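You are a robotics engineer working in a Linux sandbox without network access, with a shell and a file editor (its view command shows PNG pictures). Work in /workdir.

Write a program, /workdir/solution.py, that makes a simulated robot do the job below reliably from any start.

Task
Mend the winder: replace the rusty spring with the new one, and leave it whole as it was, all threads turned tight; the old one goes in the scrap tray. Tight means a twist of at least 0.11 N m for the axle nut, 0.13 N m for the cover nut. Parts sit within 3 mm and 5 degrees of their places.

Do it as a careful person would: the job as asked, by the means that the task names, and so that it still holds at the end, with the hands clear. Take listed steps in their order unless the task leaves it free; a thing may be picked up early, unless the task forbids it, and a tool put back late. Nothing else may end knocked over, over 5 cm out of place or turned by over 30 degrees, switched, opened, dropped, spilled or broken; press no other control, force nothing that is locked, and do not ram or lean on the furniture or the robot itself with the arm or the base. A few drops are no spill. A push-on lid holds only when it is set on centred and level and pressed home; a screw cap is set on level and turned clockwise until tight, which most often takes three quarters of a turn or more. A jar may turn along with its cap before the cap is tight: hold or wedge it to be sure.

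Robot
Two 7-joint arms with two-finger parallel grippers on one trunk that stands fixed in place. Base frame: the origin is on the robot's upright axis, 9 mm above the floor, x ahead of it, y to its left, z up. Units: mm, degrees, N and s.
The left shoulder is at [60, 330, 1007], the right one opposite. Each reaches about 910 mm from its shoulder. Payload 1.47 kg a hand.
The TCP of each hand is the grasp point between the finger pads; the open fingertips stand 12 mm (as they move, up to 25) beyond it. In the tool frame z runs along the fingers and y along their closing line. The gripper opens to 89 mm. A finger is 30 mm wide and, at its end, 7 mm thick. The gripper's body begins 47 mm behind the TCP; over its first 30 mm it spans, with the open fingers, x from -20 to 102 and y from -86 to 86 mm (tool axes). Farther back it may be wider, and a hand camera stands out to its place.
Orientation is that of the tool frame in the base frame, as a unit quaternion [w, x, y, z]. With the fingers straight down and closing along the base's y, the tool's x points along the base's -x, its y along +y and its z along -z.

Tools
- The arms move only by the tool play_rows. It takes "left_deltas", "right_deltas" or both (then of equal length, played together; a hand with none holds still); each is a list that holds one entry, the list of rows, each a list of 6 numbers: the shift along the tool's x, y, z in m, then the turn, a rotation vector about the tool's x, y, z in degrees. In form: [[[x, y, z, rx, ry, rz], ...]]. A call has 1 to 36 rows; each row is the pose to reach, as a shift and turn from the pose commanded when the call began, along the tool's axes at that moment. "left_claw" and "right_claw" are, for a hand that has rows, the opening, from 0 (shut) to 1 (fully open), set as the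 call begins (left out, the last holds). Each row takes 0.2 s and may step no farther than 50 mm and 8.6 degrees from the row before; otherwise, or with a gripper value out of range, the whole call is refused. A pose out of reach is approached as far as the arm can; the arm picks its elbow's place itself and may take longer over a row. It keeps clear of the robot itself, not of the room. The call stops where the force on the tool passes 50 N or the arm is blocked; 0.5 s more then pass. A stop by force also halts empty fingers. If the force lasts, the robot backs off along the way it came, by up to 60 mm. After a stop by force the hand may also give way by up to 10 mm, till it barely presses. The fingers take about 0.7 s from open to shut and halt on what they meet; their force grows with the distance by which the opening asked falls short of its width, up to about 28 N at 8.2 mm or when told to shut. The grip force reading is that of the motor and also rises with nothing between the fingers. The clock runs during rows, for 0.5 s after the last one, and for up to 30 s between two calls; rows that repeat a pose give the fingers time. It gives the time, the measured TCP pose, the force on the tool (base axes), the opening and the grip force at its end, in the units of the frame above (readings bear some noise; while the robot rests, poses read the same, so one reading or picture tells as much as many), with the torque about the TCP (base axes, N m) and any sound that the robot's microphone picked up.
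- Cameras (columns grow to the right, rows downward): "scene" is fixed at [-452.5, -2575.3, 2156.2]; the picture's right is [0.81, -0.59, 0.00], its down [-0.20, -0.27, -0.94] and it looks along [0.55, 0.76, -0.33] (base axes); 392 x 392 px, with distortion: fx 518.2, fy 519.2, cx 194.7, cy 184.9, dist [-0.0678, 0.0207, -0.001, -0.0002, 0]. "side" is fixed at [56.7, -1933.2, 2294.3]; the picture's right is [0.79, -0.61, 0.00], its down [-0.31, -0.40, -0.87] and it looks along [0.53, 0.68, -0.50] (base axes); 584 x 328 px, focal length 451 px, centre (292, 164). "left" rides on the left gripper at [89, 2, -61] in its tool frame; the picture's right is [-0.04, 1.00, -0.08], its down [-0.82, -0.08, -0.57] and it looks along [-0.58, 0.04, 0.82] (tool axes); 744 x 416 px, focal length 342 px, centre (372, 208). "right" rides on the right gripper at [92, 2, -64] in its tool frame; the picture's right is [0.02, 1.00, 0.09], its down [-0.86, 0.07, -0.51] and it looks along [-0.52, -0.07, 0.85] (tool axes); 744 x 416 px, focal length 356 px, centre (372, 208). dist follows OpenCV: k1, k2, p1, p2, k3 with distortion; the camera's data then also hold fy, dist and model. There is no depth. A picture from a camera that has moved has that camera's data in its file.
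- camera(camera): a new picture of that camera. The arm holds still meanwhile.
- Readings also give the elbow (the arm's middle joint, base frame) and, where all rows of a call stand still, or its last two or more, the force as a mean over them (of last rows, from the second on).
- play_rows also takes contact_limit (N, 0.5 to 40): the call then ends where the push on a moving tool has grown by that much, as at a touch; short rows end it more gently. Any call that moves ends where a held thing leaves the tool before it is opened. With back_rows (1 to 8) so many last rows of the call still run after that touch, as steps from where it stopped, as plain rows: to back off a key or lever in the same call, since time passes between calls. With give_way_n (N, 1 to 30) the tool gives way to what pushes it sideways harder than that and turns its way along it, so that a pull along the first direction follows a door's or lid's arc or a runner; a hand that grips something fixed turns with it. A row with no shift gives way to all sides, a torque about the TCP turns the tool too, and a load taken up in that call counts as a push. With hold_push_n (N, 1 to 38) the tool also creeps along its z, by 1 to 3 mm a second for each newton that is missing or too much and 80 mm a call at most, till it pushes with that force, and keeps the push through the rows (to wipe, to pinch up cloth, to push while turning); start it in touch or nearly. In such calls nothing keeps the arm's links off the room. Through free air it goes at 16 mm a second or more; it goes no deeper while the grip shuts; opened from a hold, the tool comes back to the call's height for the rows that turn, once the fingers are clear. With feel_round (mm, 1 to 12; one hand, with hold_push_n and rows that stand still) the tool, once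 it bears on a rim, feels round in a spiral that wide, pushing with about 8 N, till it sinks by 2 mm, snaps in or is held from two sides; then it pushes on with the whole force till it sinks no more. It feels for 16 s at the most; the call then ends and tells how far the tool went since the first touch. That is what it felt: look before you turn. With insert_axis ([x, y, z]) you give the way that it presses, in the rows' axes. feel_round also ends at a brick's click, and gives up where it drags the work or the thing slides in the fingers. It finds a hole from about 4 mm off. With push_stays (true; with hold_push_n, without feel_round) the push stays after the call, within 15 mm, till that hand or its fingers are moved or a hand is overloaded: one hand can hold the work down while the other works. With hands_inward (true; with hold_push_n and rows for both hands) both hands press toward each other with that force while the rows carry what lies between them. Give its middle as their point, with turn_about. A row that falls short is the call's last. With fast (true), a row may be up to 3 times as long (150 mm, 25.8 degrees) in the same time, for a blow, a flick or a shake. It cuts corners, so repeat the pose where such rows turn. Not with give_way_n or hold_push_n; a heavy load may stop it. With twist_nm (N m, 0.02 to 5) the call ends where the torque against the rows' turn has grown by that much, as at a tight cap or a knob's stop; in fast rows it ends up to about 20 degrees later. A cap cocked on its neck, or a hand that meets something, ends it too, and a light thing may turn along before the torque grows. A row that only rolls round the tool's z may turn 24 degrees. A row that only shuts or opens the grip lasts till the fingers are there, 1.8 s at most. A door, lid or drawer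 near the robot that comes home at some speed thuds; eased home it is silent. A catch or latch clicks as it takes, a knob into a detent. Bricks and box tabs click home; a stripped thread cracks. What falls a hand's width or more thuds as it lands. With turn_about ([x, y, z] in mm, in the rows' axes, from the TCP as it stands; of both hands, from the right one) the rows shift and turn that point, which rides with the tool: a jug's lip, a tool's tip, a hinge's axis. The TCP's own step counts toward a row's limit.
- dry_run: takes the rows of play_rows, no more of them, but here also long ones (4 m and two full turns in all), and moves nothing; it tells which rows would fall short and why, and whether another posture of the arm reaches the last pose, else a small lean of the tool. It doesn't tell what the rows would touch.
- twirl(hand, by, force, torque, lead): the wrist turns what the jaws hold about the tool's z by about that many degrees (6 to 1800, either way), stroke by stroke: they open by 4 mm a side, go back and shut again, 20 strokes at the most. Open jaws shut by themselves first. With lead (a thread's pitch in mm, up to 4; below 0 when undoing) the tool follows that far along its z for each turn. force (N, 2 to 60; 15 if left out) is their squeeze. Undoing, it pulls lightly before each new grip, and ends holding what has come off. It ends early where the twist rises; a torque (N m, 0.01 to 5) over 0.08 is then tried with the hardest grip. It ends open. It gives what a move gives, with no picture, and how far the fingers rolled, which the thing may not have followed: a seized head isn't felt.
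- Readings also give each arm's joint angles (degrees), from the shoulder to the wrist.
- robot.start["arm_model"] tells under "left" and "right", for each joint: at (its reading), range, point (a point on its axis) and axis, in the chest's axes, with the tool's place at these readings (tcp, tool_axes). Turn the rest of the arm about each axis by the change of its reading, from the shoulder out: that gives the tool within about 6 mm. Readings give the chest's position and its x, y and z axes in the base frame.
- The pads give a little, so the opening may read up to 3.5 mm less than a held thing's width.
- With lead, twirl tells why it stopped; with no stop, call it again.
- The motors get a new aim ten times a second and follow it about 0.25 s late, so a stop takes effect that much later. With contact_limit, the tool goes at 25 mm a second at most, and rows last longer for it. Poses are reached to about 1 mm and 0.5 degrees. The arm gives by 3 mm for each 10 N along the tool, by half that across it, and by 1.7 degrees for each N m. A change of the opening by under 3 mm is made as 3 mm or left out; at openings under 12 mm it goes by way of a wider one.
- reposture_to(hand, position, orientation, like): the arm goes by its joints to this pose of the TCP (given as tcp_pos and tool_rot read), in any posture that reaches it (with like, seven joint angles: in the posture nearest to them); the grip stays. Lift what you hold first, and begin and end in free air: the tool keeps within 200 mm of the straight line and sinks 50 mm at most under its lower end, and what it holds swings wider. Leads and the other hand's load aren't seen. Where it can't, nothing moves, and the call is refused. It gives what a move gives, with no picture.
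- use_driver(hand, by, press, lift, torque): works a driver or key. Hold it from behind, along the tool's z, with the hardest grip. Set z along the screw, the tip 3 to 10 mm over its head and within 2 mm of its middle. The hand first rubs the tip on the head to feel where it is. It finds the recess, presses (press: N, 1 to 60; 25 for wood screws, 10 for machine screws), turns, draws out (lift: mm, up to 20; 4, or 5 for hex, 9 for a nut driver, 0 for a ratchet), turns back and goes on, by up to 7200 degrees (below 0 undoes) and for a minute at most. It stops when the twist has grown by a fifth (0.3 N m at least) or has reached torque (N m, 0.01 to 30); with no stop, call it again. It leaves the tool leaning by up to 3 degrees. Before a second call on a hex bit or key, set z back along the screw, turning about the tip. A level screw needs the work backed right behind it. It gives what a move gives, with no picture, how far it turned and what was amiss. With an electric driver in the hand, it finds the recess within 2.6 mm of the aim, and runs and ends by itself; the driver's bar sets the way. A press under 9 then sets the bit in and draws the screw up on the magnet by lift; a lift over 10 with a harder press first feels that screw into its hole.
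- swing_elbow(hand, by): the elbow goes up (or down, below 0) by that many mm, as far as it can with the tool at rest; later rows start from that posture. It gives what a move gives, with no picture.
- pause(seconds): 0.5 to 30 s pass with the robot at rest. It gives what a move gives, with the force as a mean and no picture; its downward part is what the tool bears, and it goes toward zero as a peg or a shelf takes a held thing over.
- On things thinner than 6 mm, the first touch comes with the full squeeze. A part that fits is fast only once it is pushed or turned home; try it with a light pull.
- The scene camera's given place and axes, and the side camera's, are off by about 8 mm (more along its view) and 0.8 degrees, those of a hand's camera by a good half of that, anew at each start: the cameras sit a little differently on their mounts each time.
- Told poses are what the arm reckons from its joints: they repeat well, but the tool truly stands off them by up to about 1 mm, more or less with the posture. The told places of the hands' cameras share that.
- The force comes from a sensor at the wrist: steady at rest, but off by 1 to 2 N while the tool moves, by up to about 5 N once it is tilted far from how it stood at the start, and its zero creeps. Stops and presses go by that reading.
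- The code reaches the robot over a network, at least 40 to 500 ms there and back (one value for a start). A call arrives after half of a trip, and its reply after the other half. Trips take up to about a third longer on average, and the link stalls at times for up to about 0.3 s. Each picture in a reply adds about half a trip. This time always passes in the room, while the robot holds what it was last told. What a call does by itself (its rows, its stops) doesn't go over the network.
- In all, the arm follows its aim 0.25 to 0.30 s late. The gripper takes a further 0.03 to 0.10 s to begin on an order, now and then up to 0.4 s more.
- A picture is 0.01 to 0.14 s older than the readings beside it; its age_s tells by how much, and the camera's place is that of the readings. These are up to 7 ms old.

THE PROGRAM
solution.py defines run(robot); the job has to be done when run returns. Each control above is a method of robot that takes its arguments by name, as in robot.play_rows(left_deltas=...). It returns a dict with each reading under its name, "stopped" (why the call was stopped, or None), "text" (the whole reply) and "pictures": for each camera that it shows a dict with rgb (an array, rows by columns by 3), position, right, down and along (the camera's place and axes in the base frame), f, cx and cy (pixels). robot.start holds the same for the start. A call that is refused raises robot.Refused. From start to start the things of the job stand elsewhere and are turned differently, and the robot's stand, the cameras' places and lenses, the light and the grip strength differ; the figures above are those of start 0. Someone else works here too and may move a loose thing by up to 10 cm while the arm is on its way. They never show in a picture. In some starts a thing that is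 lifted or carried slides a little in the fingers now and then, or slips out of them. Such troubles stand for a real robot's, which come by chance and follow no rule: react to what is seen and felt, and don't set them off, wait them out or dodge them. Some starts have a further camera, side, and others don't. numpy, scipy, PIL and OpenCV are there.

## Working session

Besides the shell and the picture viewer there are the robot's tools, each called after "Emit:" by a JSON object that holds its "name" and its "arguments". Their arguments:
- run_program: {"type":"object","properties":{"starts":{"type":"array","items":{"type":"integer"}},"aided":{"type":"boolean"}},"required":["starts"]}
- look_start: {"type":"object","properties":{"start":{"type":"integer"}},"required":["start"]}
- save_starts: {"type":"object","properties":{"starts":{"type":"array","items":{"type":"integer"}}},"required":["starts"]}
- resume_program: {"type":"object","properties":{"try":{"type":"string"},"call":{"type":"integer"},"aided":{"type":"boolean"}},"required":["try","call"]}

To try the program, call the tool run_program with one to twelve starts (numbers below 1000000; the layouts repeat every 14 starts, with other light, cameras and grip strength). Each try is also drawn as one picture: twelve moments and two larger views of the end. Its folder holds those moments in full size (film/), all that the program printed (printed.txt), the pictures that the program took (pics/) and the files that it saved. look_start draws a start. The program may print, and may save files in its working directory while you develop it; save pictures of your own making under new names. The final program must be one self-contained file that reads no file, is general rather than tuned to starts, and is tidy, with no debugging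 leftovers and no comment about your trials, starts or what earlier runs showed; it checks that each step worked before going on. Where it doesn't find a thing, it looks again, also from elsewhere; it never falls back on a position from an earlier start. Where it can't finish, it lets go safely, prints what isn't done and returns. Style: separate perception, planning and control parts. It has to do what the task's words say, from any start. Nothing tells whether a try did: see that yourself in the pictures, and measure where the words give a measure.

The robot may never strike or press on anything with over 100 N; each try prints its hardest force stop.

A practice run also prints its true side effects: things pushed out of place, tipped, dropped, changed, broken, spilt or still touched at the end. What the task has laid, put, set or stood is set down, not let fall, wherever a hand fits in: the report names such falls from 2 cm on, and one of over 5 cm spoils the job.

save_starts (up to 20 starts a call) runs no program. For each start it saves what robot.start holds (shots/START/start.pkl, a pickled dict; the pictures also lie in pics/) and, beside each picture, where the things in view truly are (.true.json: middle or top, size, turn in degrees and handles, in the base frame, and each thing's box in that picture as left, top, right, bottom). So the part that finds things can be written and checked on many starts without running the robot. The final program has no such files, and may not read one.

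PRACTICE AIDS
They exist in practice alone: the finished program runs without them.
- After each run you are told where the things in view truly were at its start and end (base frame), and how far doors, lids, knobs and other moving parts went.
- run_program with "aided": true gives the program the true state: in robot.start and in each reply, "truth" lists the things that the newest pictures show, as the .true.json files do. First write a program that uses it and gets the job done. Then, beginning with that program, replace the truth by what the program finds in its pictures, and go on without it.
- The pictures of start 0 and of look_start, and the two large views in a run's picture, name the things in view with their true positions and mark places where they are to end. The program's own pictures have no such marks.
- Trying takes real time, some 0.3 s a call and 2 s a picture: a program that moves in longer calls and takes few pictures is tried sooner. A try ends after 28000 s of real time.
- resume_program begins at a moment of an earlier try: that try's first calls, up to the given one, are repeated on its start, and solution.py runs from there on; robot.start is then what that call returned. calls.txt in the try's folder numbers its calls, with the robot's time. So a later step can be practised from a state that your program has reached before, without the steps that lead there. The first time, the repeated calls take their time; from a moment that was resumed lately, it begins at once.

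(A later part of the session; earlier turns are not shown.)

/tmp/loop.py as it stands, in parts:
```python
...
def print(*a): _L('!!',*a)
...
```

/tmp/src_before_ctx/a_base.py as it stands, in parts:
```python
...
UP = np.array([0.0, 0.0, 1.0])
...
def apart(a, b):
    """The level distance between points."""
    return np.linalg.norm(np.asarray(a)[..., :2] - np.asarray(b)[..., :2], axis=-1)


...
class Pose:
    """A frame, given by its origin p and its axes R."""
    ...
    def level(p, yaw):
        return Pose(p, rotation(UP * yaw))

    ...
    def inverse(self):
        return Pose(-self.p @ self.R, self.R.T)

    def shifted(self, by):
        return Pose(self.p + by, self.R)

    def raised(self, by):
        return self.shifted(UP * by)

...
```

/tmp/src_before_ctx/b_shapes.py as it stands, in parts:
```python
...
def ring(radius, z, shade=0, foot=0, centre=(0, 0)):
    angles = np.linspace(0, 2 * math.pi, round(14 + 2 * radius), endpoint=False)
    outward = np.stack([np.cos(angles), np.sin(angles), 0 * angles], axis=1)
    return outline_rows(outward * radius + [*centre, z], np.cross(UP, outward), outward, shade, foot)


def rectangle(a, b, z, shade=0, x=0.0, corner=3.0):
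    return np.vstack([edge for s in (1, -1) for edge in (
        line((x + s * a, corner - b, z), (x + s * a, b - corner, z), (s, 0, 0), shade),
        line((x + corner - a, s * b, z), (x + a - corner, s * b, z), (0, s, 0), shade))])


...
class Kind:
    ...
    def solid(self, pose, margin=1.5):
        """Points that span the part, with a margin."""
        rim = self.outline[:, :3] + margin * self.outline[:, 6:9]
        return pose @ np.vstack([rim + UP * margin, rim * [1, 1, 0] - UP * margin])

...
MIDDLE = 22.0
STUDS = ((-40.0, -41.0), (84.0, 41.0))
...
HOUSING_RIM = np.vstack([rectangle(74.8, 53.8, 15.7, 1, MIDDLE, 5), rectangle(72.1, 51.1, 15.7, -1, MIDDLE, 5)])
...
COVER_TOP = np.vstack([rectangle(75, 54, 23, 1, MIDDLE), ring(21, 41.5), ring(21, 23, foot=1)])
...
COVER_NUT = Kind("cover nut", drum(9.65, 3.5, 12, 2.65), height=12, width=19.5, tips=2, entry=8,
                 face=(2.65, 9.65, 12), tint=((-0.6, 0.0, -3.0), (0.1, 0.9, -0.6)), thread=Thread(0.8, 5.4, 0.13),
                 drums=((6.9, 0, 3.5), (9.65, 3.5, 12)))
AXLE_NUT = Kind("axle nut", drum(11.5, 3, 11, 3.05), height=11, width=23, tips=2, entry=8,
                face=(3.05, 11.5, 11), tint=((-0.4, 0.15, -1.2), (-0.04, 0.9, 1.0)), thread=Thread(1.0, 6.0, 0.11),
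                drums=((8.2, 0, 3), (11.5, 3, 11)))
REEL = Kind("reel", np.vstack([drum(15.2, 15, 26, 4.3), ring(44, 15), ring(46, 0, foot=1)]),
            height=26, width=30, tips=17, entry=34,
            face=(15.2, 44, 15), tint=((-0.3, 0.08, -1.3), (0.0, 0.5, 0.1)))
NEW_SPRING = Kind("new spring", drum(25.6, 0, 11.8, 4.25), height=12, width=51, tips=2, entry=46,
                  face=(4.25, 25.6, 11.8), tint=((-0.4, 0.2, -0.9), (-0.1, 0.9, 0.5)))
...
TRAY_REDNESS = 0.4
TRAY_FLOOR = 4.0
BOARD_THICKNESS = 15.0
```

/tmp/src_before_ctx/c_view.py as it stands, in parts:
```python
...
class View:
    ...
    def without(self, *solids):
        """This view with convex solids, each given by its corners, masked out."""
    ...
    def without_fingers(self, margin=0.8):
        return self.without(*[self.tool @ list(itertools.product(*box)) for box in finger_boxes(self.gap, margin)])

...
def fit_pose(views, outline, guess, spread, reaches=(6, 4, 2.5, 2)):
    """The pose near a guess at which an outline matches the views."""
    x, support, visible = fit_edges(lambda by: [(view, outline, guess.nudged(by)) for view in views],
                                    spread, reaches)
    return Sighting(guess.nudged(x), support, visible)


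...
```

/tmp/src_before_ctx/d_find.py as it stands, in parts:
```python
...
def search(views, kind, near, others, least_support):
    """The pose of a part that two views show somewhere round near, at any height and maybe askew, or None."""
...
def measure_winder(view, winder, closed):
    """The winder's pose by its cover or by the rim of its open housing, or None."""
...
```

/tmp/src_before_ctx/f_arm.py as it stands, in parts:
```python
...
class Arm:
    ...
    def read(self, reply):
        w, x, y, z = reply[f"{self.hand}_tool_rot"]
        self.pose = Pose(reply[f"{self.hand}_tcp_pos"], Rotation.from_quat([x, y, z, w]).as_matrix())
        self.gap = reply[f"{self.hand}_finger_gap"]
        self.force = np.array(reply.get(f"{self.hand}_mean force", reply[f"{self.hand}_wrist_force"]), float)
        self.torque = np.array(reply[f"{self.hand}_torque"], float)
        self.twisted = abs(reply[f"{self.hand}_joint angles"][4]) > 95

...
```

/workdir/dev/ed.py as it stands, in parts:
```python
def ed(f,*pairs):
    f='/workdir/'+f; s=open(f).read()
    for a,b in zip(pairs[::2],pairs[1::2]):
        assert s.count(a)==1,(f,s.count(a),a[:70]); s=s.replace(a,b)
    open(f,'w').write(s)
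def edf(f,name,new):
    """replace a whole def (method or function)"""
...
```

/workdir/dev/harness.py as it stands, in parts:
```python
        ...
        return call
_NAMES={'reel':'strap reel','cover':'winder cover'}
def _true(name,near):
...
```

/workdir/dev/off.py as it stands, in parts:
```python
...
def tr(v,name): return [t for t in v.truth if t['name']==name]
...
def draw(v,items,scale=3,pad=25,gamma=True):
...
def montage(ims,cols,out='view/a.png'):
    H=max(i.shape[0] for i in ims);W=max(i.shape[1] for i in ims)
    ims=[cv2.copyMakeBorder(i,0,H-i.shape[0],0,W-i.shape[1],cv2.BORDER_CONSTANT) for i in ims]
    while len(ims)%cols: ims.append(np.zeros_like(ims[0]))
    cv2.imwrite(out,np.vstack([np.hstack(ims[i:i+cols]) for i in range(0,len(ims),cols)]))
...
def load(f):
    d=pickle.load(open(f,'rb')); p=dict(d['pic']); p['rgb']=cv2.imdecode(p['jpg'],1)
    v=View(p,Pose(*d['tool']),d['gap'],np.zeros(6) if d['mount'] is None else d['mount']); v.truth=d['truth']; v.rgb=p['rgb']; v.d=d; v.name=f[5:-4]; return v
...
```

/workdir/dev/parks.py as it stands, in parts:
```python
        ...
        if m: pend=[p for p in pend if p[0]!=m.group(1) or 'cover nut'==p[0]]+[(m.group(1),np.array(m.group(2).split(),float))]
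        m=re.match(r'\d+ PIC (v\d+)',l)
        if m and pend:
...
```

View /workdir/runs/032_start221/film.png

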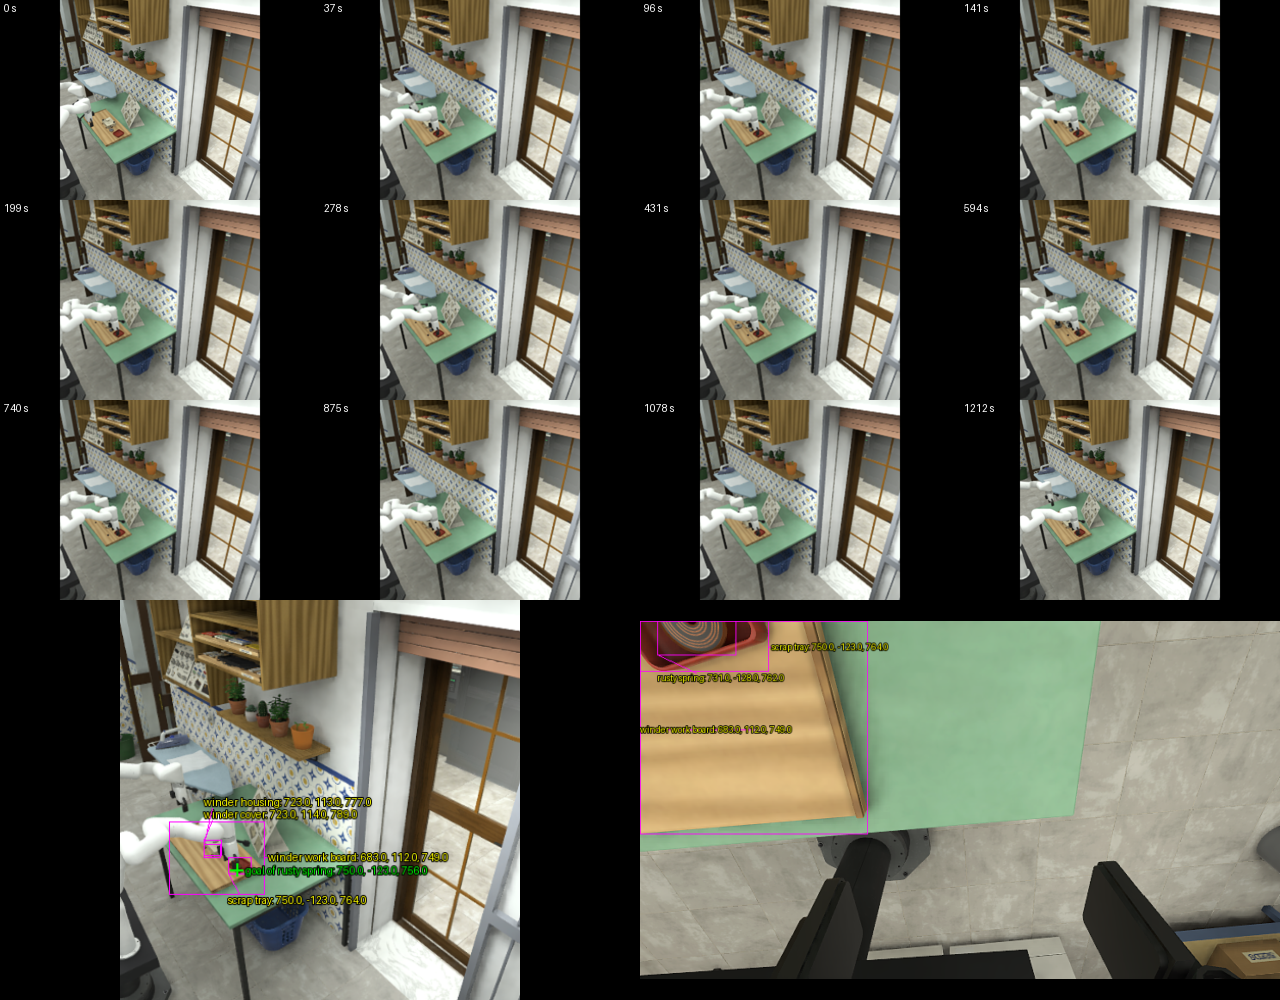

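```bash
cd /workdir && cat > dev/errs.py <<'EOF'
import sys,glob,re,numpy as np,collections
st=collections.defaultdict(list)
for pat in sys.argv[1:]:
  for f in sorted(glob.glob(f'/workdir/runs/{pat}_*/log.txt')):
    pic=''
    for l in open(f):
        if ' PIC ' in l: pic=' '.join(l.split()[2:4])
        m=re.match(r'\s+= (\S+) .*ERR \[(.*)\]',l)
        if m and m.group(1)!='expected':
            e=np.array(m.group(2).split(),float); d=np.hypot(*e[:2]); k=re.sub(r'\d+','',m.group(1)); st[k].append(d)
            if d>2 and k in('winder','measure','held','calib','rise'): print(f.split('/')[3],pic,re.sub(' +',' ',l.strip())[:140])
for k,v in st.items(): print(k,len(v),np.percentile(v,[50,90,99,100]).round(2))
EOF
python dev/errs.py 028 032; python - <<'EOF'
import re
s=open('/workdir/src/d_find.py').read()
for n in ('best_of','spot_cover','measure_winder','measure_held'):
    m=re.search(r'^def %s\(.*?(?=^def |^class |^@|\Z)'%n,s,re.S|re.M); print(m.group(0).strip()+'\n')
EOF
sed -n 60,164p src/c_view.py; ls dev
```

```text
028_start200 v026 straddle<pick<pick_loose = measure new spring [823. -21. 747.1] y0.0 l0.0 true [821. -20. 741.] y-89 tilt 0 ERR [ 2. -1. 6.1]
028_start200 v038 view_of<check_home<install = winder winder housing [722.8 118. 743. ] y-90.6 l0.0 true [720. 119. 741.] y-90 tilt 0 ERR [ 2.8 -1. 2. ]
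028_start200 v038 view_of<check_home<install = rise 0.4 axle nut [722.8 118. 785.4] y-90.6 l0.0 true [721. 119. 783.5] y110 tilt 0 ERR [ 1.8 -1. 1.9]
028_start200 v042 view_of<check_home<install = winder winder housing [723.2 117.5 742.7] y-90.6 l0.0 true [721. 119. 741.] y-90 tilt 0 ERR [ 2.2 -1.5 1.7]
028_start200 v045 check_hold<put_on<install = winder winder housing [722.9 117.8 742.5] y-90.7 l0.0 true [721. 119. 741.] y-90 tilt 0 ERR [ 1.9 -1.2 1.5]
028_start204 v022 straddle<pick<pick_loose = measure rusty spring [596.1 -57.2 742.1] y0.0 l0.0 true [597. -59. 742.] y-90 tilt 0 ERR [-0.9 1.8 0.1]
028_start204 v026 straddle<pick<pick_loose = measure new spring [764.1 18.4 729.3] y0.0 l0.0 true [766. 14. 742.] y176 tilt 0 ERR [ -1.9 4.4 -12.7]
028_start205 v011 straddle<unscrew<remove = winder winder housing [743.4 142.8 746.1] y-82.8 l0.0 true [742.3 144.8 746. ] y-83 tilt 0 ERR [ 1.1 -2. 0.1]
028_start208 v011 straddle<unscrew<remove = winder winder housing [732.2 132.8 752.3] y-86.8 l0.0 true [732.8 135. 753. ] y-87 tilt 0 ERR [-0.6 -2.1 -0.7]
028_start208 v045 check_hold<put_on<install = winder winder housing [731.5 132.3 752.3] y-87.2 l0.0 true [731.8 135. 753. ] y-87 tilt 0 ERR [-0.4 -2.6 -0.7]
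032_start203 v011 straddle<unscrew<remove = winder winder housing [710.2 84.4 741.8] y-83.3 l0.0 true [705.3 87.8 742. ] y-83 tilt 0 ERR [ 4.9 -3.4 -0.2]
032_start203 v054 view_of<check_home<install = winder winder housing [708.5 86. 741.1] y-83.4 l0.0 true [710.7 85.9 742. ] y-84 tilt 0 ERR [-2.2 0.2 -0.9]
032_start212 v013 straddle<unscrew<remove = winder winder housing [724.9 135.3 747. ] y-88.6 l0.0 true [724.6 138. 748. ] y-89 tilt 0 ERR [ 0.3 -2.7 -1. ]
032_start212 v021 view_of<find<remove = winder winder housing [724.4 135.6 746.3] y-88.7 l0.0 true [725.6 138. 748. ] y-89 tilt 0 ERR [-1.2 -2.4 -1.7]
032_start212 v050 check_hold<put_on<install = winder winder housing [725.3 135. 746.8] y-89.3 l0.0 true [724.6 137. 748. ] y-89 tilt 0 ERR [ 0.6 -2. -1.2]
032_start212 v054 check_hold<put_on<install = held cover nut [681.1 175.2 803.1] y-1.0 l0.2 true [683. 176. 805.] y-26 tilt 0 ERR [-1.9 -0.8 -1.9]
032_start213 v022 straddle<pick<pick_loose = measure rusty spring [ 586.3 -121.2 752.7] y0.0 l0.0 true [ 584. -120. 753.] y-92 tilt 0 ERR [ 2.3 -1.2 -0.3]
032_start215 v044 view_of<check_home<install = rise 0.9 cover nut [773.2 65.5 788.5] y-86.6 l0.0 true [775. 64. 790.] y45 tilt 0 ERR [-1.8 1.5 -1.5]
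032_start215 v046 straddle<pick<pick_loose = measure cover nut [605. 335.6 748.8] y0.0 l0.0 true [607. 336. 751.] y-16 tilt 0 ERR [-2. -0.4 -2.2]
032_start215 v048 view_of<check_home<install = winder winder housing [726.9 147.9 748.7] y-86.7 l0.0 true [728.8 146. 751. ] y-87 tilt 0 ERR [-1.9 1.9 -2.3]
032_start215 v048 view_of<check_home<install = rise -1.4 cover nut [683.7 185.5 786.3] y-86.7 l0.0 true [686. 184. 790.] y-45 tilt 0 ERR [-2.3 1.5 -3.7]
032_start217 v011 straddle<unscrew<remove = winder winder housing [707.1 83.8 741.3] y-83.3 l0.0 true [706.3 87.8 742. ] y-83 tilt 0 ERR [ 0.8 -4. -0.7]
032_start217 v042 view_of<check_home<install = winder winder housing [707.3 84.6 741. ] y-83.8 l0.0 true [706.7 86.9 742. ] y-84 tilt 0 ERR [ 0.6 -2.3 -1. ]
032_start217 v045 check_hold<put_on<install = winder winder housing [707.7 82.8 741.3] y-83.9 l0.0 true [706.7 86.9 742. ] y-84 tilt 0 ERR [ 1. -4.1 -0.7]
032_start218 v038 view_of<check_home<install = rise -0.1 axle nut [739. 157.7 785. ] y-94.2 l0.0 true [737. 157. 784.5] y-113 tilt 0 ERR [2. 0.7 0.5]
032_start218 v042 view_of<check_home<install = winder winder housing [739.8 157.9 742.7] y-94.0 l0.0 true [737.5 156.9 742. ] y-94 tilt 0 ERR [2.2 1. 0.7]
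032_start218 v045 check_hold<put_on<install = winder winder housing [739.5 157.8 742.8] y-93.9 l0.0 true [737.5 156.9 742. ] y-94 tilt 0 ERR [1.9 0.9 0.8]
calib 24 [0.71 1.34 1.84 1.88]
spot 508 [0.73 1.43 2.37 6.26]
tray 97 [1.06 2.07 3.52 3.77]
winder 418 [0.85 1.64 2.71 5.96]
measure 188 [0.71 1.48 2.28 4.79]
held 168 [0.67 1.3  1.77 2.06]
rise 144 [0.91 1.71 2.25 2.75]
search 16 [0.68 1.12 1.47 1.53]
def best_of(sightings, support, visible):
    good = [one for one in sightings if one.support > support and one.visible > visible]
    return max(good, key=lambda one: one.support).pose if good else None

def spot_cover(view):
    """The pose of the cover, wherever it lies in the view; its size gives its height."""
    depth = 250.0
    top = TopView(view, view.on_level(view.centre, view.camera.p[2] - depth), 420, 1.5)
    red, blue, light = np.moveaxis(top.tints, -1, 0)
    sightings = []
    for least_light in (0.15, 0.0):
        for middle, length, width, yaw in top.boxes((red > -0.32) & (blue > 0.11) & (light > least_light), 2500):
            if 1.15 < length / width < 1.65:
                middle = view.camera.p + (middle - view.camera.p) * 258 / (length + width)
                for turn in (0, 180):
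                    guess = Pose.level(middle, yaw + turn) @ Pose((-MIDDLE, 0, -23))
                    sightings.append(fit_pose([view], COVER_TOP, guess, (8, 8, 15, 0, 0, 4), (14, 9, 6, 4, 2.5, 2)))
    return best_of(sightings, 0.7, 0.7)

def measure_winder(view, winder, closed):
    """The winder's pose by its cover or by the rim of its open housing, or None."""
    view = view.without_fingers()
    outline, lift = (COVER_TOP, 16) if closed else (HOUSING_RIM, 0)

    def fit(x, y):
        return fit_pose([view], outline, winder.shifted((x, y, lift)), (2, 2, 0.3, 0, 0, 1.5))

    pose = (best_of([fit(0, 0)], 0.75, 0.06)
            or best_of([fit(*shift) for shift in itertools.product(range(-16, 17, 4), repeat=2)], 0.62, 0.06))
    return pose and pose.raised(-lift)

def measure_held(view, kind, expected):
    """The pose of the part between the fingers. It counts as having slid only where the view plainly says so."""
    view = view.without_fingers()
    spread = (1.5, 1.5, 1.5, 2, 2, 2) if kind is COVER else (1, 1, 0.5, 0, 0, 0)

    def fit(slide, tip, turn):
        closing = view.tool.R[:, 1]
        guess = expected.nudged(np.r_[np.cross(UP, closing) * slide, closing * tip + UP * turn])
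        return fit_pose([view], kind.outline, guess, spread, (5, 3, 2, 2))

    turns = range(-15, 16, 3) if kind is COVER else (0,)
    return (best_of([fit(0, 0, 0)], 0.75 if kind is COVER else 0.5, 0.3)
            or best_of([fit(*by) for by in itertools.product((0, -3, 3, -6, 6), (0, -8, 8), turns)], 0.6, 0.3)
            or expected)


class EdgeMatch:
    """The edges of a picture that lie within reach (pixels) of a placed outline."""

    def __init__(self, view, outline, pose, reach):
        points, outward = pose @ outline[:, :3], outline[:, 6:9] @ pose.R.T
        sight = view.camera.p - points
        facing = (outline[:, 10] == 0) | ((sight * outward).sum(1) > 0.2 * np.linalg.norm(sight, axis=1))
        pixels = view.project(points)
        along = view.project(points + 0.2 * outline[:, 3:6] @ pose.R.T) - pixels
        along /= np.linalg.norm(along, axis=1, keepdims=True) + 1e-9
        across = along[:, ::-1] * [1, -1]
        across *= np.sign(((view.project(points + 0.2 * outward) - pixels) * across).sum(1))[:, None]

        steps = np.arange(-reach - 1, reach + 1.25, 0.5)
        scan = pixels[:, None] + steps[None, :, None] * across[:, None]
        profile = sum(view.colours(scan + k * along[:, None]) for k in (-1, 0, 1)) / 3
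        drop = profile[:, :-2] - profile[:, 2:]
        strength = np.linalg.norm(drop, axis=2)
        before, middle, after = strength[:, :-2], strength[:, 1:-1], strength[:, 2:]
        steps = steps[2:-2]
        peaks = (middle >= before) & (middle > after) & (middle > 4) & (drop[:, 1:-1, 2] * outline[:, 9:10] >= 0)
        merit = peaks * np.tanh(middle / 25) * np.exp(-0.7 * (steps / reach) ** 2)
        best = np.arange(len(points)), merit.argmax(1)
        bend = np.minimum(before[best] - 2 * middle[best] + after[best], -1e-6)
        offsets = steps[best[1]] + 0.25 * np.clip((before[best] - after[best]) / bend, -1, 1)

        self.expected = facing
        self.visible = facing & view.shows(pixels)
        self.found = self.visible & peaks[best]
        self.edges, self.across = pixels + offsets[:, None] * across, across

    def misfit(self, view, outline, pose):
        """The distances in pixels from the placed outline to the edges found."""
        return ((view.project(pose @ outline[:, :3]) - self.edges) * self.across).sum(1)[self.found]


def fit_edges(scene, spread, reaches):
    """Finds the x for which the (view, outline, pose) of scene(x) lie on edges.

    spread is how far from zero each figure of x is likely to be. Returns x, the share
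    of the visible outline that lies on edges, and the share of it that is visible.
    """
    spread = np.asarray(spread, float)
    free = np.flatnonzero(spread)
    x = np.zeros(len(spread))

    def misfit(at):
        return np.concatenate([match.misfit(*sight) for match, sight in zip(matches, scene(at))])

    for reach in reaches:
        matches = [EdgeMatch(*sight, reach) for sight in scene(x)]
        errors, noise = misfit(x), max(0.4, reach / 5)
        slopes = np.stack([(misfit(x + 0.01 * unit) - errors) / 0.01 for unit in np.eye(len(x))[free]], axis=1)
        step = np.zeros(len(free))
        for widen in (3, 2, 1, 1):
            weights = 1 / ((widen * noise) ** 2 + (errors + slopes @ step) ** 2)
            step = -np.linalg.solve(slopes.T * weights @ slopes + np.diag(spread[free] ** -2),
                                    slopes.T @ (weights * errors) + x[free] / spread[free] ** 2)
        x[free] += step
    visible = sum(match.visible.sum() for match in matches)
    expected = sum(match.expected.sum() for match in matches)
    return x, (abs(misfit(x)) < 0.9).sum() / max(visible, 1), visible / expected


@dataclass
class Sighting:
    pose: Pose
    support: float  # share of the visible outline that lies on edges
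    visible: float  # share of the outline that is visible


def fit_pose(views, outline, guess, spread, reaches=(6, 4, 2.5, 2)):
    """The pose near a guess at which an outline matches the views."""
    x, support, visible = fit_edges(lambda by: [(view, outline, guess.nudged(by)) for view in views],
                                    spread, reaches)
    return Sighting(guess.nudged(x), support, visible)


def fit_silhouette(view, mask, corners, guess):
    """The level pose near a guess at which a convex solid best covers its patch of a mask."""

    def drawn(points):
        canvas = np.zeros_like(view.clear)
        return cv2.fillConvexPoly(canvas, cv2.convexHull(np.round(8 * points).astype(np.int32)), 1, shift=3)

    def overlap(pose):
        shape = drawn(view.project(pose @ corners)) & view.clear
        return np.count_nonzero(shape & patch) / max(1, np.count_nonzero(shape | patch))

    labels = cv2.connectedComponents(cv2.morphologyEx(mask.astype(np.uint8), cv2.MORPH_OPEN, np.ones((5, 5))))[1]
    areas = np.bincount(labels[drawn(view.project(guess @ corners)) > 0], minlength=2)[1:]
    if areas.max() == 0:
        return Sighting(guess, 0.0, 0.0)
    patch = drawn(np.argwhere(np.isin(labels, 1 + np.flatnonzero(areas > areas.max() / 20)))[:, ::-1]) & view.clear
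    pose, best = guess, overlap(guess)
    for step in (8, 8, 4, 4, 2, 2, 1, 1, 0.5):
        for x, y, turn in step * np.vstack([np.eye(3), -np.eye(3)]):
            other = pose @ Pose.level((x, y, 0), turn)
            best, pose = max((best, pose), (overlap(other), other), key=lambda pair: pair[0])
    pixels = view.project(pose @ corners)
    visible = np.count_nonzero(drawn(pixels) & view.clear) / cv2.contourArea(cv2.convexHull(pixels.astype(np.float32)))
    return Sighting(pose, best, visible)


build.sh
core0.py
dl.sh
draw.py
draw2.py
e1.py
e2.py
e3.py
e4.py
e5.py
e6.py
e7.py
ed.py
errs.py
fl.sh
harness.py
held.py
kin.py
learn_finger.py
lg.py
lib.py
lint.py
loop.py
loop.sh
off.py
parks.py
rs.py
show.py
slip.py
slip.sh
solution_v1.py
sv.py
t_kin.py
t_kin2.py
tg.py
truths.py
```

```bash
cd /workdir && cat dev/off.py; sed -n 1,58p src/c_view.py
```

```text
import sys,glob,pickle,os
os.chdir('/workdir')
for f in sorted(glob.glob('src/*.py')): exec(compile(open(f).read(),f,'exec'))
def quat_R(q): return Rotation.from_quat([q[1],q[2],q[3],q[0]]).as_matrix()
def start_view(s,h,mount=np.zeros(6)):
    st=pickle.load(open(f'shots/{s}/start.pkl','rb'))
    return View(st['pictures'][h],Pose(st[h+'_tcp_pos'],quat_R(st[h+'_tool_rot'])),st[h+'_finger_gap'],mount)
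def old_view(f,gap=88.8,mount=np.zeros(6)):
    d=pickle.load(open(f,'rb')); s=int(f.split('start')[1].split('/')[0]); v0=start_view(s,'left')
    tool=camera_pose(d['pic'])@(v0.told.inverse()@v0.tool)
    v=View(d['pic'],tool,gap,mount); v.truth=d['truth']; v.rgb=d['pic']['rgb']; return v
def tr(v,name): return [t for t in v.truth if t['name']==name]
def tpose(t): return Pose.level([*t['centre'][:2],t['foot_top_z'][0]],t['yaw'])
def draw(v,items,scale=3,pad=25,gamma=True):
    P=np.vstack([v.project(p@o[:,:3]) for o,p in items]); H,W=v.image.shape[:2]
    x0,y0=np.clip(P.min(0)-pad,0,[W-10,H-10]).astype(int); x1,y1=np.clip(P.max(0)+pad,[x0+10,y0+10],[W,H]).astype(int)
    im=np.clip(v.image[y0:y1,x0:x1,::-1],0,255).astype(np.uint8)
    if scale<0: scale=-scale/max(im.shape[:2])
    im=cv2.resize(np.ascontiguousarray(im),None,fx=scale,fy=scale,interpolation=cv2.INTER_CUBIC)
    for o,p in items:
        m=EdgeMatch(v,o,p,2); ok=np.zeros(len(o),bool); ok[m.found]=abs(m.misfit(v,o,p))<.9
        for q,a,b in zip(v.project(p@o[:,:3]),m.visible,ok):
            if a: cv2.circle(im,tuple(((q-[x0,y0]+.5)*scale).astype(int)),1,(0,200,0) if b else (0,0,255),-1)
    return np.ascontiguousarray(im[::-1,::-1])
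def montage(ims,cols,out='view/a.png'):
    H=max(i.shape[0] for i in ims);W=max(i.shape[1] for i in ims)
    ims=[cv2.copyMakeBorder(i,0,H-i.shape[0],0,W-i.shape[1],cv2.BORDER_CONSTANT) for i in ims]
    while len(ims)%cols: ims.append(np.zeros_like(ims[0]))
    cv2.imwrite(out,np.vstack([np.hstack(ims[i:i+cols]) for i in range(0,len(ims),cols)]))
np.set_printoptions(precision=2,suppress=True,linewidth=200)
def load(f):
    d=pickle.load(open(f,'rb')); p=dict(d['pic']); p['rgb']=cv2.imdecode(p['jpg'],1)
    v=View(p,Pose(*d['tool']),d['gap'],np.zeros(6) if d['mount'] is None else d['mount']); v.truth=d['truth']; v.rgb=p['rgb']; v.d=d; v.name=f[5:-4]; return v
def geo(views,T,fn,k0,sp,psp=[2,2,2,0,0,0],reaches=(5,3,2,2)):
    k0=np.array(k0,float)
    x,s,vis=fit_edges(lambda x:[(v,fn(*(k0+x[6:])),T.nudged(x[:6])) for v in views],[*psp,*sp],reaches)
    return x[:6],k0+x[6:],s,vis,[(fn(*(k0+x[6:])),T.nudged(x[:6]))]
def RG(r,z,n,sh=0,ft=0,c=(0,0)):
    o=ring(n,z,sh,ft); o[:,:2]=o[:,:2]*r/n+c; return o
def RQ(a,b,z,sh,A=75,B=54,c=5):
    o=rectangle(A,B,z,sh,0,c); o[:,0]*=a/A; o[:,1]*=b/B; return o
# ======================================================================================
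# Perception
# ======================================================================================


def camera_pose(picture):
    axes = np.array([picture["right"], picture["down"], picture["along"]], float).T
    return Pose(picture["position"], Rotation.from_matrix(axes).as_matrix())


class View:
    """A picture of a hand's camera, with the tool's pose and opening at that moment."""

    def __init__(self, picture, tool, gap, mount):
        self.image = cv2.GaussianBlur(np.sqrt(picture["rgb"].astype(np.float32) * 255), (0, 0), 0.6)
        self.focal = float(picture["f"])
        self.centre = np.array([picture["cx"], picture["cy"]]) - 0.5
        self.told, self.tool, self.gap = camera_pose(picture), tool, gap
        self.camera = self.told @ Pose().nudged(mount)
        self.clear = np.zeros(self.image.shape[:2], np.uint8)
        self.clear[3:-3, 3:-3] = 1

    def remounted(self, mount):
        """This view, had the camera sat off its told place by so much."""
        other = copy.copy(self)
        other.camera = self.told @ Pose().nudged(mount)
        return other

    def without(self, *solids):
        """This view with convex solids, each given by its corners, masked out."""
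        other = copy.copy(self)
        other.clear = self.clear.copy()
        for corners in solids:
            pixels = np.clip(self.project(corners), -5000, 5000).astype(np.int32)
            cv2.fillConvexPoly(other.clear, cv2.convexHull(pixels), 0)
        return other

    def without_fingers(self, margin=0.8):
        return self.without(*[self.tool @ list(itertools.product(*box)) for box in finger_boxes(self.gap, margin)])

    def project(self, points):
        local = (points - self.camera.p) @ self.camera.R
        return local[..., :2] / np.maximum(local[..., 2:], 1.0) * self.focal + self.centre

    def on_level(self, pixel, z):
        """Where the ray of a pixel meets the height z."""
        ray = self.camera.R @ [*((pixel - self.centre) / self.focal), 1.0]
        return self.camera.p + ray * (z - self.camera.p[2]) / ray[2]

    def shows(self, pixels):
        height, width = self.clear.shape
        index = np.clip(np.round(pixels), 0, [width - 1, height - 1]).astype(int)
        return self.clear[index[..., 1], index[..., 0]] > 0

    def colours(self, pixels):
        """The picture at a grid of pixels."""
        return cv2.remap(self.image, pixels.astype(np.float32), None, cv2.INTER_LINEAR,
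                         borderMode=cv2.BORDER_REPLICATE)
```

```bash
cd /workdir && cat > /tmp/w1.py <<'EOF'
exec(open('dev/off.py').read())
ims=[]
for f in ('032_start203/v011','032_start217/v011','032_start217/v045','032_start212/v013'):
    v=load(f'runs/{f}.pkl'); W=Pose(*v.d['winder']); t=tr(v,'winder housing')[0]
    T=Pose.level([*t['centre'][:2],t['centre'][2]-t['size'][2]/2],t['yaw'])@Pose((-22,0,0))
    vv=v.without_fingers()
    s=fit_pose([vv],COVER_TOP,W.raised(16),(2,2,.3,0,0,1.5))
    P=measure_winder(v,W,True)
    print(f,'prior',W.p-T.p,W.yaw,'first',s.pose.p-UP*16-T.p,s.pose.yaw,s.support,s.visible,'final',P.p-T.p)
    ims.append(draw(vv,[(COVER_TOP,P.raised(16))],1,pad=2000))
montage(ims,2)
EOF
python /tmp/w1.py
```

```text
032_start203/v011 prior [ 0.31 -0.17 -0.24] -83.06121691062376 first [ 0.4  -2.17 -0.24] -83.17680906652109 0.8947368421052632 0.095 final [ 0.4  -2.17 -0.24]
032_start217/v011 prior [-0.38 -0.9  -1.11] -83.21858152037127 first [ 0.67 -4.   -1.12] -83.30958163455698 0.918918918918919 0.18592964824120603 final [ 0.67 -4.   -1.12]
032_start217/v045 prior [ 0.57 -2.28 -0.97] -83.83827862152707 first [ 0.91 -4.07 -0.98] -83.90017264261162 1.0 0.16 final [ 0.91 -4.07 -0.98]
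032_start212/v013 prior [-0.48 -1.07 -1.82] -88.94025819463393 first [ 0.23 -1.64 -1.21] -88.60381181823716 0.8444444444444444 0.225 final [ 0.23 -1.64 -1.21]
```

View /workdir/view/a.png

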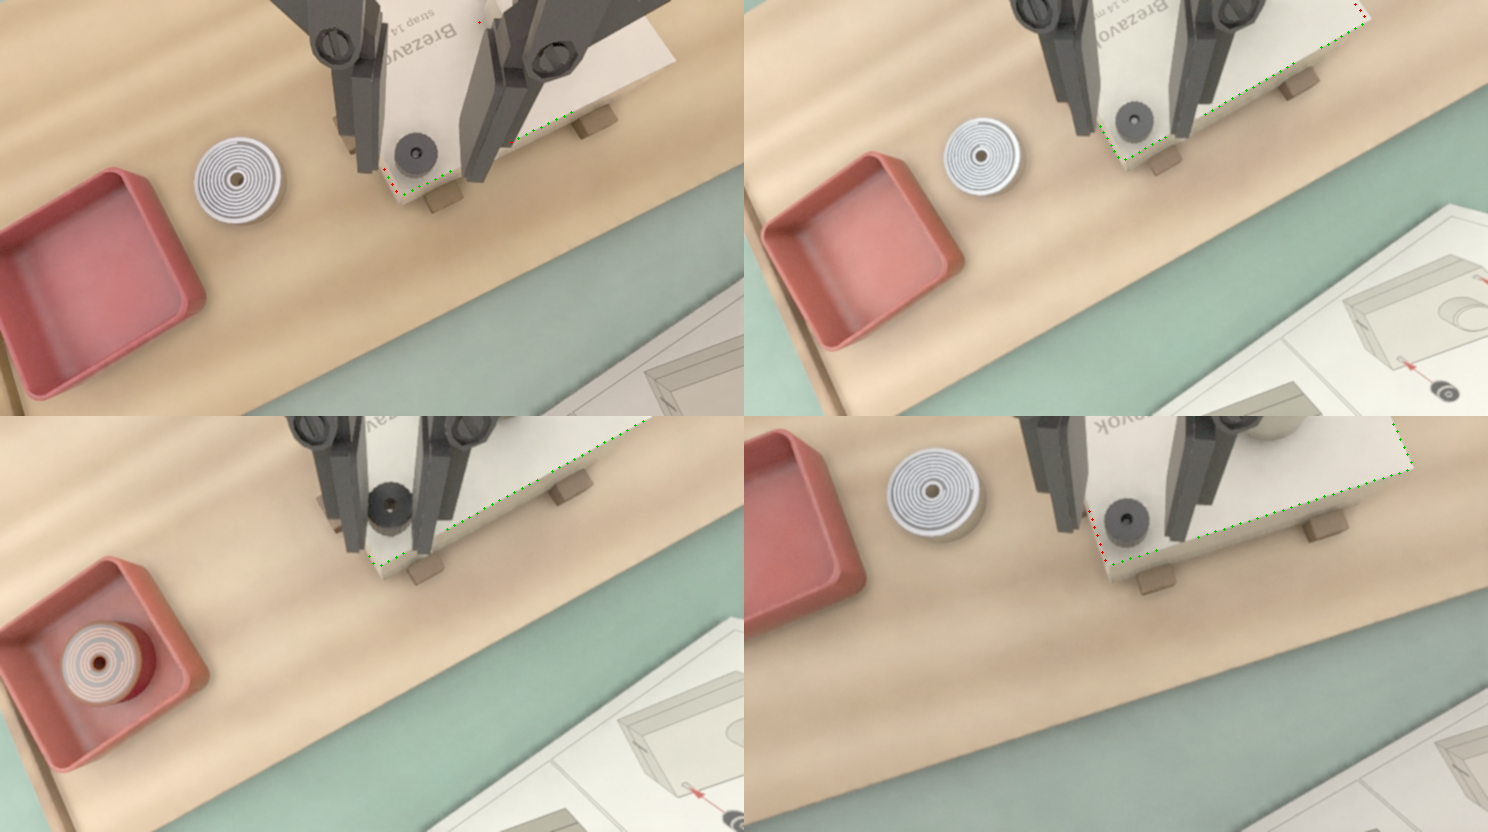

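```bash
cd /workdir && cat > dev/w2.py <<'EOF'
exec(open('dev/off.py').read())
import re
from multiprocessing import Pool
RIM=rectangle(75,54,23,1,MIDDLE); DOME=COVER_TOP[len(RIM):]
def outl(eye,mode,nuts):
    rim=RIM.copy()
    sight=eye-rim[:,:3]; slant=(sight*rim[:,6:9]).sum(1)/np.linalg.norm(sight,axis=1)
    o=[rim,DOME]
    if 'g' in mode: rim[(slant>0)&(slant<0.2),2]=-16
    if 'G' in mode: rim[(slant>0)&(slant<0.14),2]=-16
    if 's' in mode: rim[slant>0,2]=-16
    if 'f' in mode:
        foot=RIM[slant>=0.2].copy(); foot[:,2]=-16; foot[:,9]=0; o.append(foot)
    if 'n' in mode: o+=[ring(9.65,35.5,-1,centre=s) for s in nuts]
    return np.vstack(o)
MODES=['','g','G','s','gf','gn','n']
def one(f):
    v=load(f); d=v.d; W=Pose(*d['winder']); t=tr(v,'winder housing') or tr(v,'winder cover')
    if not t: return None
    t=t[0]; T=Pose.level([*t['centre'][:2],W.p[2]],t['yaw'])@Pose((-22,0,0))
    vv=v.without_fingers()
    if d['part']: vv=vv.without(COVER_NUT.solid(v.tool@Pose(*d['hold'])))
    stud=min(STUDS,key=lambda s:apart(T@(*s,0),v.tool.p)); ref=T@(*stud,0)
    nuts=[s for s in STUDS for n in tr(v,'cover nut') if apart(n['centre'],T@(*s,0))<4 and n['centre'][2]<W.p[2]+50]
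    for n in tr(v,'cover nut'):
        if apart(n['centre'],ref)<4 and n['centre'][2]<W.p[2]+50: ref=np.array(n['centre'])
    out=[]
    for m in MODES:
        o=outl(W.raised(16).inverse()@v.camera.p,m,nuts); r=[]
        for sh in ((0,0),(1.2,1.2),(-1.2,-1.2),(1.2,-1.2),(-1.2,1.2)):
            s=fit_pose([vv],o,W.shifted((*sh,16)),(2,2,.3,0,0,1.5)); r.append((apart(s.pose@(*stud,0),ref),s.support,s.visible))
        out.append(r)
    return f,d['who'].split('<')[0],np.array(out)
fs=[]
for lg in glob.glob('runs/028_*/log.txt')+glob.glob('runs/032_*/log.txt'):
    step='';pic=None
    for l in open(lg):
        if l.startswith('##'): step=l
        m=re.search(r'PIC (v\d+)',l)
        if m: pic=m.group(1)
        if '= winder' in l and 'cover' in step: fs.append(lg.replace('log.txt',pic+'.pkl'))
with Pool(4) as p: R=[r for r in p.map(one,fs) if r]
for who in sorted({r[1] for r in R}):
    A=np.array([r[2] for r in R if r[1]==who]); print(who,len(A))
    for i,m in enumerate(MODES): print('  %-3s'%m,'err',np.percentile(A[:,i,:,0],[50,90,97,100]),'n>2.2',(A[:,i,:,0]>2.2).sum(),'support',np.percentile(A[:,i,:,1],[0,5,50]),'low',(A[:,i,:,1]<.75).sum())
pickle.dump(R,open('/tmp/w2.pkl','wb'))
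EOF
time OMP_NUM_THREADS=1 python dev/w2.py
```

```text
check_hold 48
      err [1.22 2.16 2.93 4.12] n>2.2 19 support [0.64 0.77 0.89] low 3
  g   err [1.13 1.78 2.09 3.66] n>2.2 2 support [0.55 0.67 0.84] low 33
  G   err [1.14 1.76 2.09 2.16] n>2.2 0 support [0.58 0.75 0.88] low 11
  s   err [1.04 1.65 2.06 3.66] n>2.2 2 support [0.58 0.64 0.81] low 49
  gf  err [1.06 1.7  2.09 3.66] n>2.2 2 support [0.46 0.57 0.82] low 73
  gn  err [1.12 1.78 2.09 3.66] n>2.2 2 support [0.55 0.67 0.84] low 38
  n   err [1.22 2.16 2.93 4.12] n>2.2 19 support [0.64 0.76 0.89] low 8
straddle 73
      err [0.84 1.97 2.78 4.09] n>2.2 22 support [0.48 0.76 0.88] low 14
  g   err [0.76 1.25 1.52 2.13] n>2.2 0 support [0.73 0.75 0.88] low 21
  G   err [0.77 1.25 1.52 2.13] n>2.2 0 support [0.73 0.75 0.89] low 16
  s   err [0.76 1.46 1.97 2.05] n>2.2 0 support [0.66 0.69 0.81] low 87
  gf  err [0.76 1.25 1.52 2.13] n>2.2 0 support [0.62 0.74 0.84] low 36
  gn  err [0.76 1.35 1.52 2.13] n>2.2 0 support [0.63 0.69 0.86] low 76
  n   err [0.73 1.36 1.52 2.13] n>2.2 0 support [0.63 0.69 0.87] low 75
view_of 79
      err [1.17 1.96 2.36 2.73] n>2.2 25 support [0.77 0.85 0.92] low 0
  g   err [1.09 1.89 2.37 2.73] n>2.2 25 support [0.69 0.81 0.91] low 9
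  G   err [1.09 1.89 2.37 2.73] n>2.2 25 support [0.69 0.83 0.92] low 5
  s   err [1.09 1.89 2.37 2.73] n>2.2 20 support [0.69 0.81 0.91] low 9
  gf  err [1.09 1.89 2.37 2.73] n>2.2 25 support [0.69 0.81 0.91] low 9
  gn  err [1.11 1.89 2.37 2.68] n>2.2 25 support [0.59 0.76 0.87] low 11
  n   err [1.13 1.95 2.36 2.68] n>2.2 25 support [0.68 0.77 0.88] low 11
real	0m12.795s
user	0m24.454s
sys	0m0.380s
```

```bash
cd /workdir && diff -rq src /tmp/src_before_ctx; grep -n 'COVER_TOP' src/*.py; sed -n '/^def measure_winder/,/^class/p' src/d_find.py
```

```text
Files src/g_job.py and /tmp/src_before_ctx/g_job.py differ
src/b_shapes.py:131:COVER_TOP = np.vstack([rectangle(75, 54, 23, 1, MIDDLE), ring(21, 41.5), ring(21, 23, foot=1)])
src/b_shapes.py:133:COVER = Kind("cover", np.vstack([COVER_TOP] + [ring(3.15, 23, -1, centre=stud) for stud in STUDS]),
src/d_find.py:22:        return fingers + [(view.remounted(mount + by[:6]), COVER_TOP, cover.nudged(by[6:])) for view in masked]
src/d_find.py:87:                    sightings.append(fit_pose([view], COVER_TOP, guess, (8, 8, 15, 0, 0, 4), (14, 9, 6, 4, 2.5, 2)))
src/d_find.py:297:    outline, lift = (COVER_TOP, 16) if closed else (HOUSING_RIM, 0)
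def measure_winder(view, winder, closed):
    """The winder's pose by its cover or by the rim of its open housing, or None."""
    view = view.without_fingers()
    outline, lift = (COVER_TOP, 16) if closed else (HOUSING_RIM, 0)

    def fit(x, y):
        return fit_pose([view], outline, winder.shifted((x, y, lift)), (2, 2, 0.3, 0, 0, 1.5))

    pose = (best_of([fit(0, 0)], 0.75, 0.06)
            or best_of([fit(*shift) for shift in itertools.product(range(-16, 17, 4), repeat=2)], 0.62, 0.06))
    return pose and pose.raised(-lift)


class BoardMap:
```

```bash
cd /workdir && python - <<'EOF'
import sys; sys.path.insert(0,'dev')
from ed import *
ed('src/b_shapes.py',
"""TRAY_FLOOR = 4.0
BOARD_THICKNESS = 15.0
""","""TRAY_FLOOR = 4.0
BOARD_THICKNESS = 15.0


def closed_outline(eye):
    \"\"\"The edges of the cover on its housing from the point eye; a wall seen at a glance shows only by its foot.\"\"\"
    outline = COVER_TOP.copy()
    rim = outline[:len(COVER_RIM)]
    sight = eye - rim[:, :3]
    slant = (sight * rim[:, 6:9]).sum(1) / np.linalg.norm(sight, axis=1)
    rim[(slant > 0) & (slant < 0.14), 2] = -16
    return outline
""",
"""COVER_TOP = np.vstack([rectangle(75, 54, 23, 1, MIDDLE), ring""","""COVER_RIM = rectangle(75, 54, 23, 1, MIDDLE)
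COVER_TOP = np.vstack([COVER_RIM, ring""")
edf('src/d_find.py','measure_winder','''
def measure_winder(view, winder, closed):
    """The winder's pose by its cover or by the rim of its open housing, or None."""
    view = view.without_fingers()
    lift = 16 if closed else 0
    guess = winder.raised(lift)
    outline = closed_outline(guess.inverse() @ view.camera.p) if closed else HOUSING_RIM

    def fit(x, y):
        return fit_pose([view], outline, guess.shifted((x, y, 0)), (2, 2, 0.3, 0, 0, 1.5))

    shifts = itertools.product(range(-16, 17, 4), repeat=2)
    pose = best_of([fit(0, 0)], 0.75, 0.06) or best_of([fit(*shift) for shift in shifts], 0.55, 0.06, near=guess.p)
    return pose and pose.raised(-lift)
''')
edf('src/d_find.py','best_of','''
def best_of(sightings, support, visible, near=None):
    """The pose of the best sighting that is good enough, or None; one that is near a given point counts for more."""

    def merit(one):
        return one.support - (0 if near is None else min(0.25, 0.05 * apart(one.pose.p, near)))

    good = [one for one in sightings if one.support > support and one.visible > visible]
    return max(good, key=merit).pose if good else None
''')
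EOF
cat > dev/w3.py <<'EOF'
exec(open('dev/off.py').read())
import re
from multiprocessing import Pool
OLD={}
for f in sorted(glob.glob('/tmp/src_before_ctx/*.py')): exec(compile(open(f).read(),f,'exec'),OLD)
SH=((0,0),(1.2,1.2),(-1.2,-1.2),(1.2,-1.2),(-1.2,1.2),(5,5),(-7,3))
def one(a):
    f,closed,reel=a
    v=load(f); d=v.d; W=Pose(*d['winder']); t=tr(v,'winder housing') or (closed and tr(v,'winder cover'))
    if not t: return None
    t=t[0]; T=Pose.level([*t['centre'][:2],W.p[2]],t['yaw'])@Pose((-22,0,0))
    if d['part']: v=v.without([k for k in (COVER_NUT,AXLE_NUT,REEL,NEW_SPRING) if k.name==d['part']][0].solid(v.tool@Pose(*d['hold'])))
    if not closed and any(apart(r['centre'],W.p)<5 and r['centre'][2]<W.p[2]+33 for r in tr(v,'strap reel')): v=v.without(REEL.solid(W.raised(16)))
    stud=min(STUDS,key=lambda s:apart(T@(*s,0),v.tool.p)) if closed else (0,0); ref=T@(*stud,0)
    out=[]
    for fn in (OLD['measure_winder'],measure_winder):
        r=[]
        for sh in SH:
            p=fn(v,W.shifted((*sh,0)),closed); r.append(99 if p is None else apart(p@(*stud,0),ref))
        out.append(r)
    return f,d['who'].split('<')[0]+str(closed),np.array(out)
fs=[]
for lg in glob.glob('runs/028_*/log.txt')+glob.glob('runs/032_*/log.txt'):
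    step='';pic=None
    for l in open(lg):
        if l.startswith('##'): step=l
        m=re.search(r'PIC (v\d+)',l)
        if m: pic=m.group(1)
        if '= winder' in l: fs.append((lg.replace('log.txt',pic+'.pkl'),'cover' in step,0))
with Pool(4) as p: R=[r for r in p.map(one,fs) if r]
for who in sorted({r[1] for r in R}):
    A=np.array([r[2] for r in R if r[1]==who]); print(who,len(A))
    for i,m in enumerate(('old','new')): print('  ',m,'err',np.percentile(A[:,i,:5],[50,90,97,100]),'n>2.5',(A[:,i,:5]>2.5).sum(),'| big start: n>2.5',(A[:,i,5:]>2.5).sum(),'none',(A[:,i,5:]==99).sum())
for r in R:
    if r[2][1,:5].max()>2.9: print(r[0],r[1],r[2][1])
EOF
time OMP_NUM_THREADS=1 python dev/w3.py
```

```text
check_holdFalse 72
   old err [0.66 1.24 1.51 1.56] n>2.5 0 | big start: n>2.5 0 none 0
   new err [0.66 1.24 1.51 1.56] n>2.5 0 | big start: n>2.5 0 none 0
check_holdTrue 48
   old err [ 1.22  2.16  3.72 11.72] n>2.5 13 | big start: n>2.5 7 none 0
   new err [1.13 1.72 2.09 2.16] n>2.5 0 | big start: n>2.5 5 none 0
straddleFalse 72
   old err [0.6  1.41 1.65 1.99] n>2.5 0 | big start: n>2.5 0 none 0
   new err [0.6  1.41 1.65 1.99] n>2.5 0 | big start: n>2.5 0 none 0
straddleTrue 73
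   old err [0.88 1.97 3.16 5.82] n>2.5 14 | big start: n>2.5 7 none 0
   new err [0.82 1.47 1.88 2.13] n>2.5 0 | big start: n>2.5 8 none 0
view_ofFalse 74
   old err [0.79 1.42 1.91 2.93] n>2.5 10 | big start: n>2.5 4 none 0
   new err [0.79 1.42 1.91 2.93] n>2.5 10 | big start: n>2.5 4 none 0
view_ofTrue 79
   old err [1.2  2.01 2.49 2.72] n>2.5 10 | big start: n>2.5 4 none 0
   new err [1.13 1.97 2.39 2.72] n>2.5 10 | big start: n>2.5 4 none 0
runs/028_start200/v038.pkl view_ofFalse [2.93 2.93 2.93 2.93 2.93 2.93 2.93]
real	3m34.394s
user	7m0.146s
sys	0m0.684s
```

```bash
cd /workdir && cat > /tmp/exp.py <<'EOF'
import numpy as np
def run(robot):
    cur=np.zeros(3)
    def go(p,gap=None,n=3,**k):
        nonlocal cur
        d=(np.array(p)-cur)/1000
        if gap is not None: k['left_claw']=gap/89
        r=robot.play_rows(left_deltas=[[[*d,0,0,0]]*n],**k)
        cur=np.array(p,float)
        print(p,gap,np.round(r['left_tcp_pos'],1),r['left_finger_gap'],r['left_grip_force'],r['left_wrist_force'],r['left_torque'],(r['stopped'] or '')[:100],[l for l in r['text'].split('\n') if 'sound' in l or 'heard' in l])
        return r
    BODY
    raise ValueError
EOF
sed 's/BODY/go((0,0,0),31); go((0,0,0),28); go((0,0,0),15)/' /tmp/exp.py > solution.py; grep -h 'limit at' runs/*/log.txt | sed 's/.* \([a-z_]*<[a-z_<]*\) .*g\([0-9.]*\) F.*limit at \([0-9]*\).*/\1 \2 \3/' | sort | uniq -c
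```

```text
      1 _play<grip<close_on 29.9 50
      1 _play<grip<close_on 30.0 50
      1 grip<close_on<pick 29.5 50
      3 grip<close_on<pick 29.9 50
      1 grip<close_on<pick 30.0 50
      1 slide<lower<put_on 29.9 50
```

Emit:
{"name": "resume_program", "arguments": {"try": "032_start217", "call": 183}}

```text
start 217: the program crashed; ended at 400 s after 3 calls; force stops 0; side effects: winder reel is still touched; picture: runs/033_start217/film.png
truly, at the start (base frame, mm): new spring middle [725.0, -87.0, 748.0], turned 164.0 degrees; winder cover middle [708.0, 65.0, 779.0], turned -83.0 degrees; cover nut middle [660.0, 122.0, 788.0], turned -34.0 degrees; cover nut middle [756.0, 9.0, 787.0], turned -83.0 degrees; winder scrap top [752.0, -179.0, 746.0], turned 12.0 degrees
truly, at the end (base frame, mm): new spring middle [725.0, -87.0, 748.0], turned 164.0 degrees; strap reel middle [706.0, 86.0, 771.0], turned -86.0 degrees; guide roller middle [685.0, 12.0, 758.0], turned -84.0 degrees; winder cover middle [681.0, 239.0, 763.0], turned -84.0 degrees; axle nut middle [587.0, 216.0, 747.0], turned 5.0 degrees; cover nut middle [575.0, 167.0, 748.0], turned 114.0 degrees; cover nut middle [597.0, -117.0, 748.0], turned -64.0 degrees; winder scrap top [752.0, -180.0, 746.0], turned 12.0 degrees; winder housing middle [709.0, 65.0, 767.0], turned -83.0 degrees; winder work board middle [669.0, 60.0, 739.0], turned -83.0 degrees; scrap tray middle [752.0, -180.0, 754.0], turned 12.0 degrees; shutter winder leaflet middle [1015.0, 3.0, 859.0], turned -77.0 degrees
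(0, 0, 0) 31 [706.7  86.  799.2] 30.8 0.0 [0.5, -0.2, -0.1] [0.03, 0.08, 0.0]  []
(0, 0, 0) 28 [706.7  86.  799.2] 29.9 17.5 [0.4, -0.1, -0.1] [0.03, 0.07, 0.01]  []
(0, 0, 0) 15 [706.5  86.  798.8] 29.9 27.3 [0.2, -0.1, -0.4] [0.02, 0.05, 0.01]  []
Traceback (most recent call last):
  File "solution.py", line 13, in run
    raise ValueError
ValueError
```

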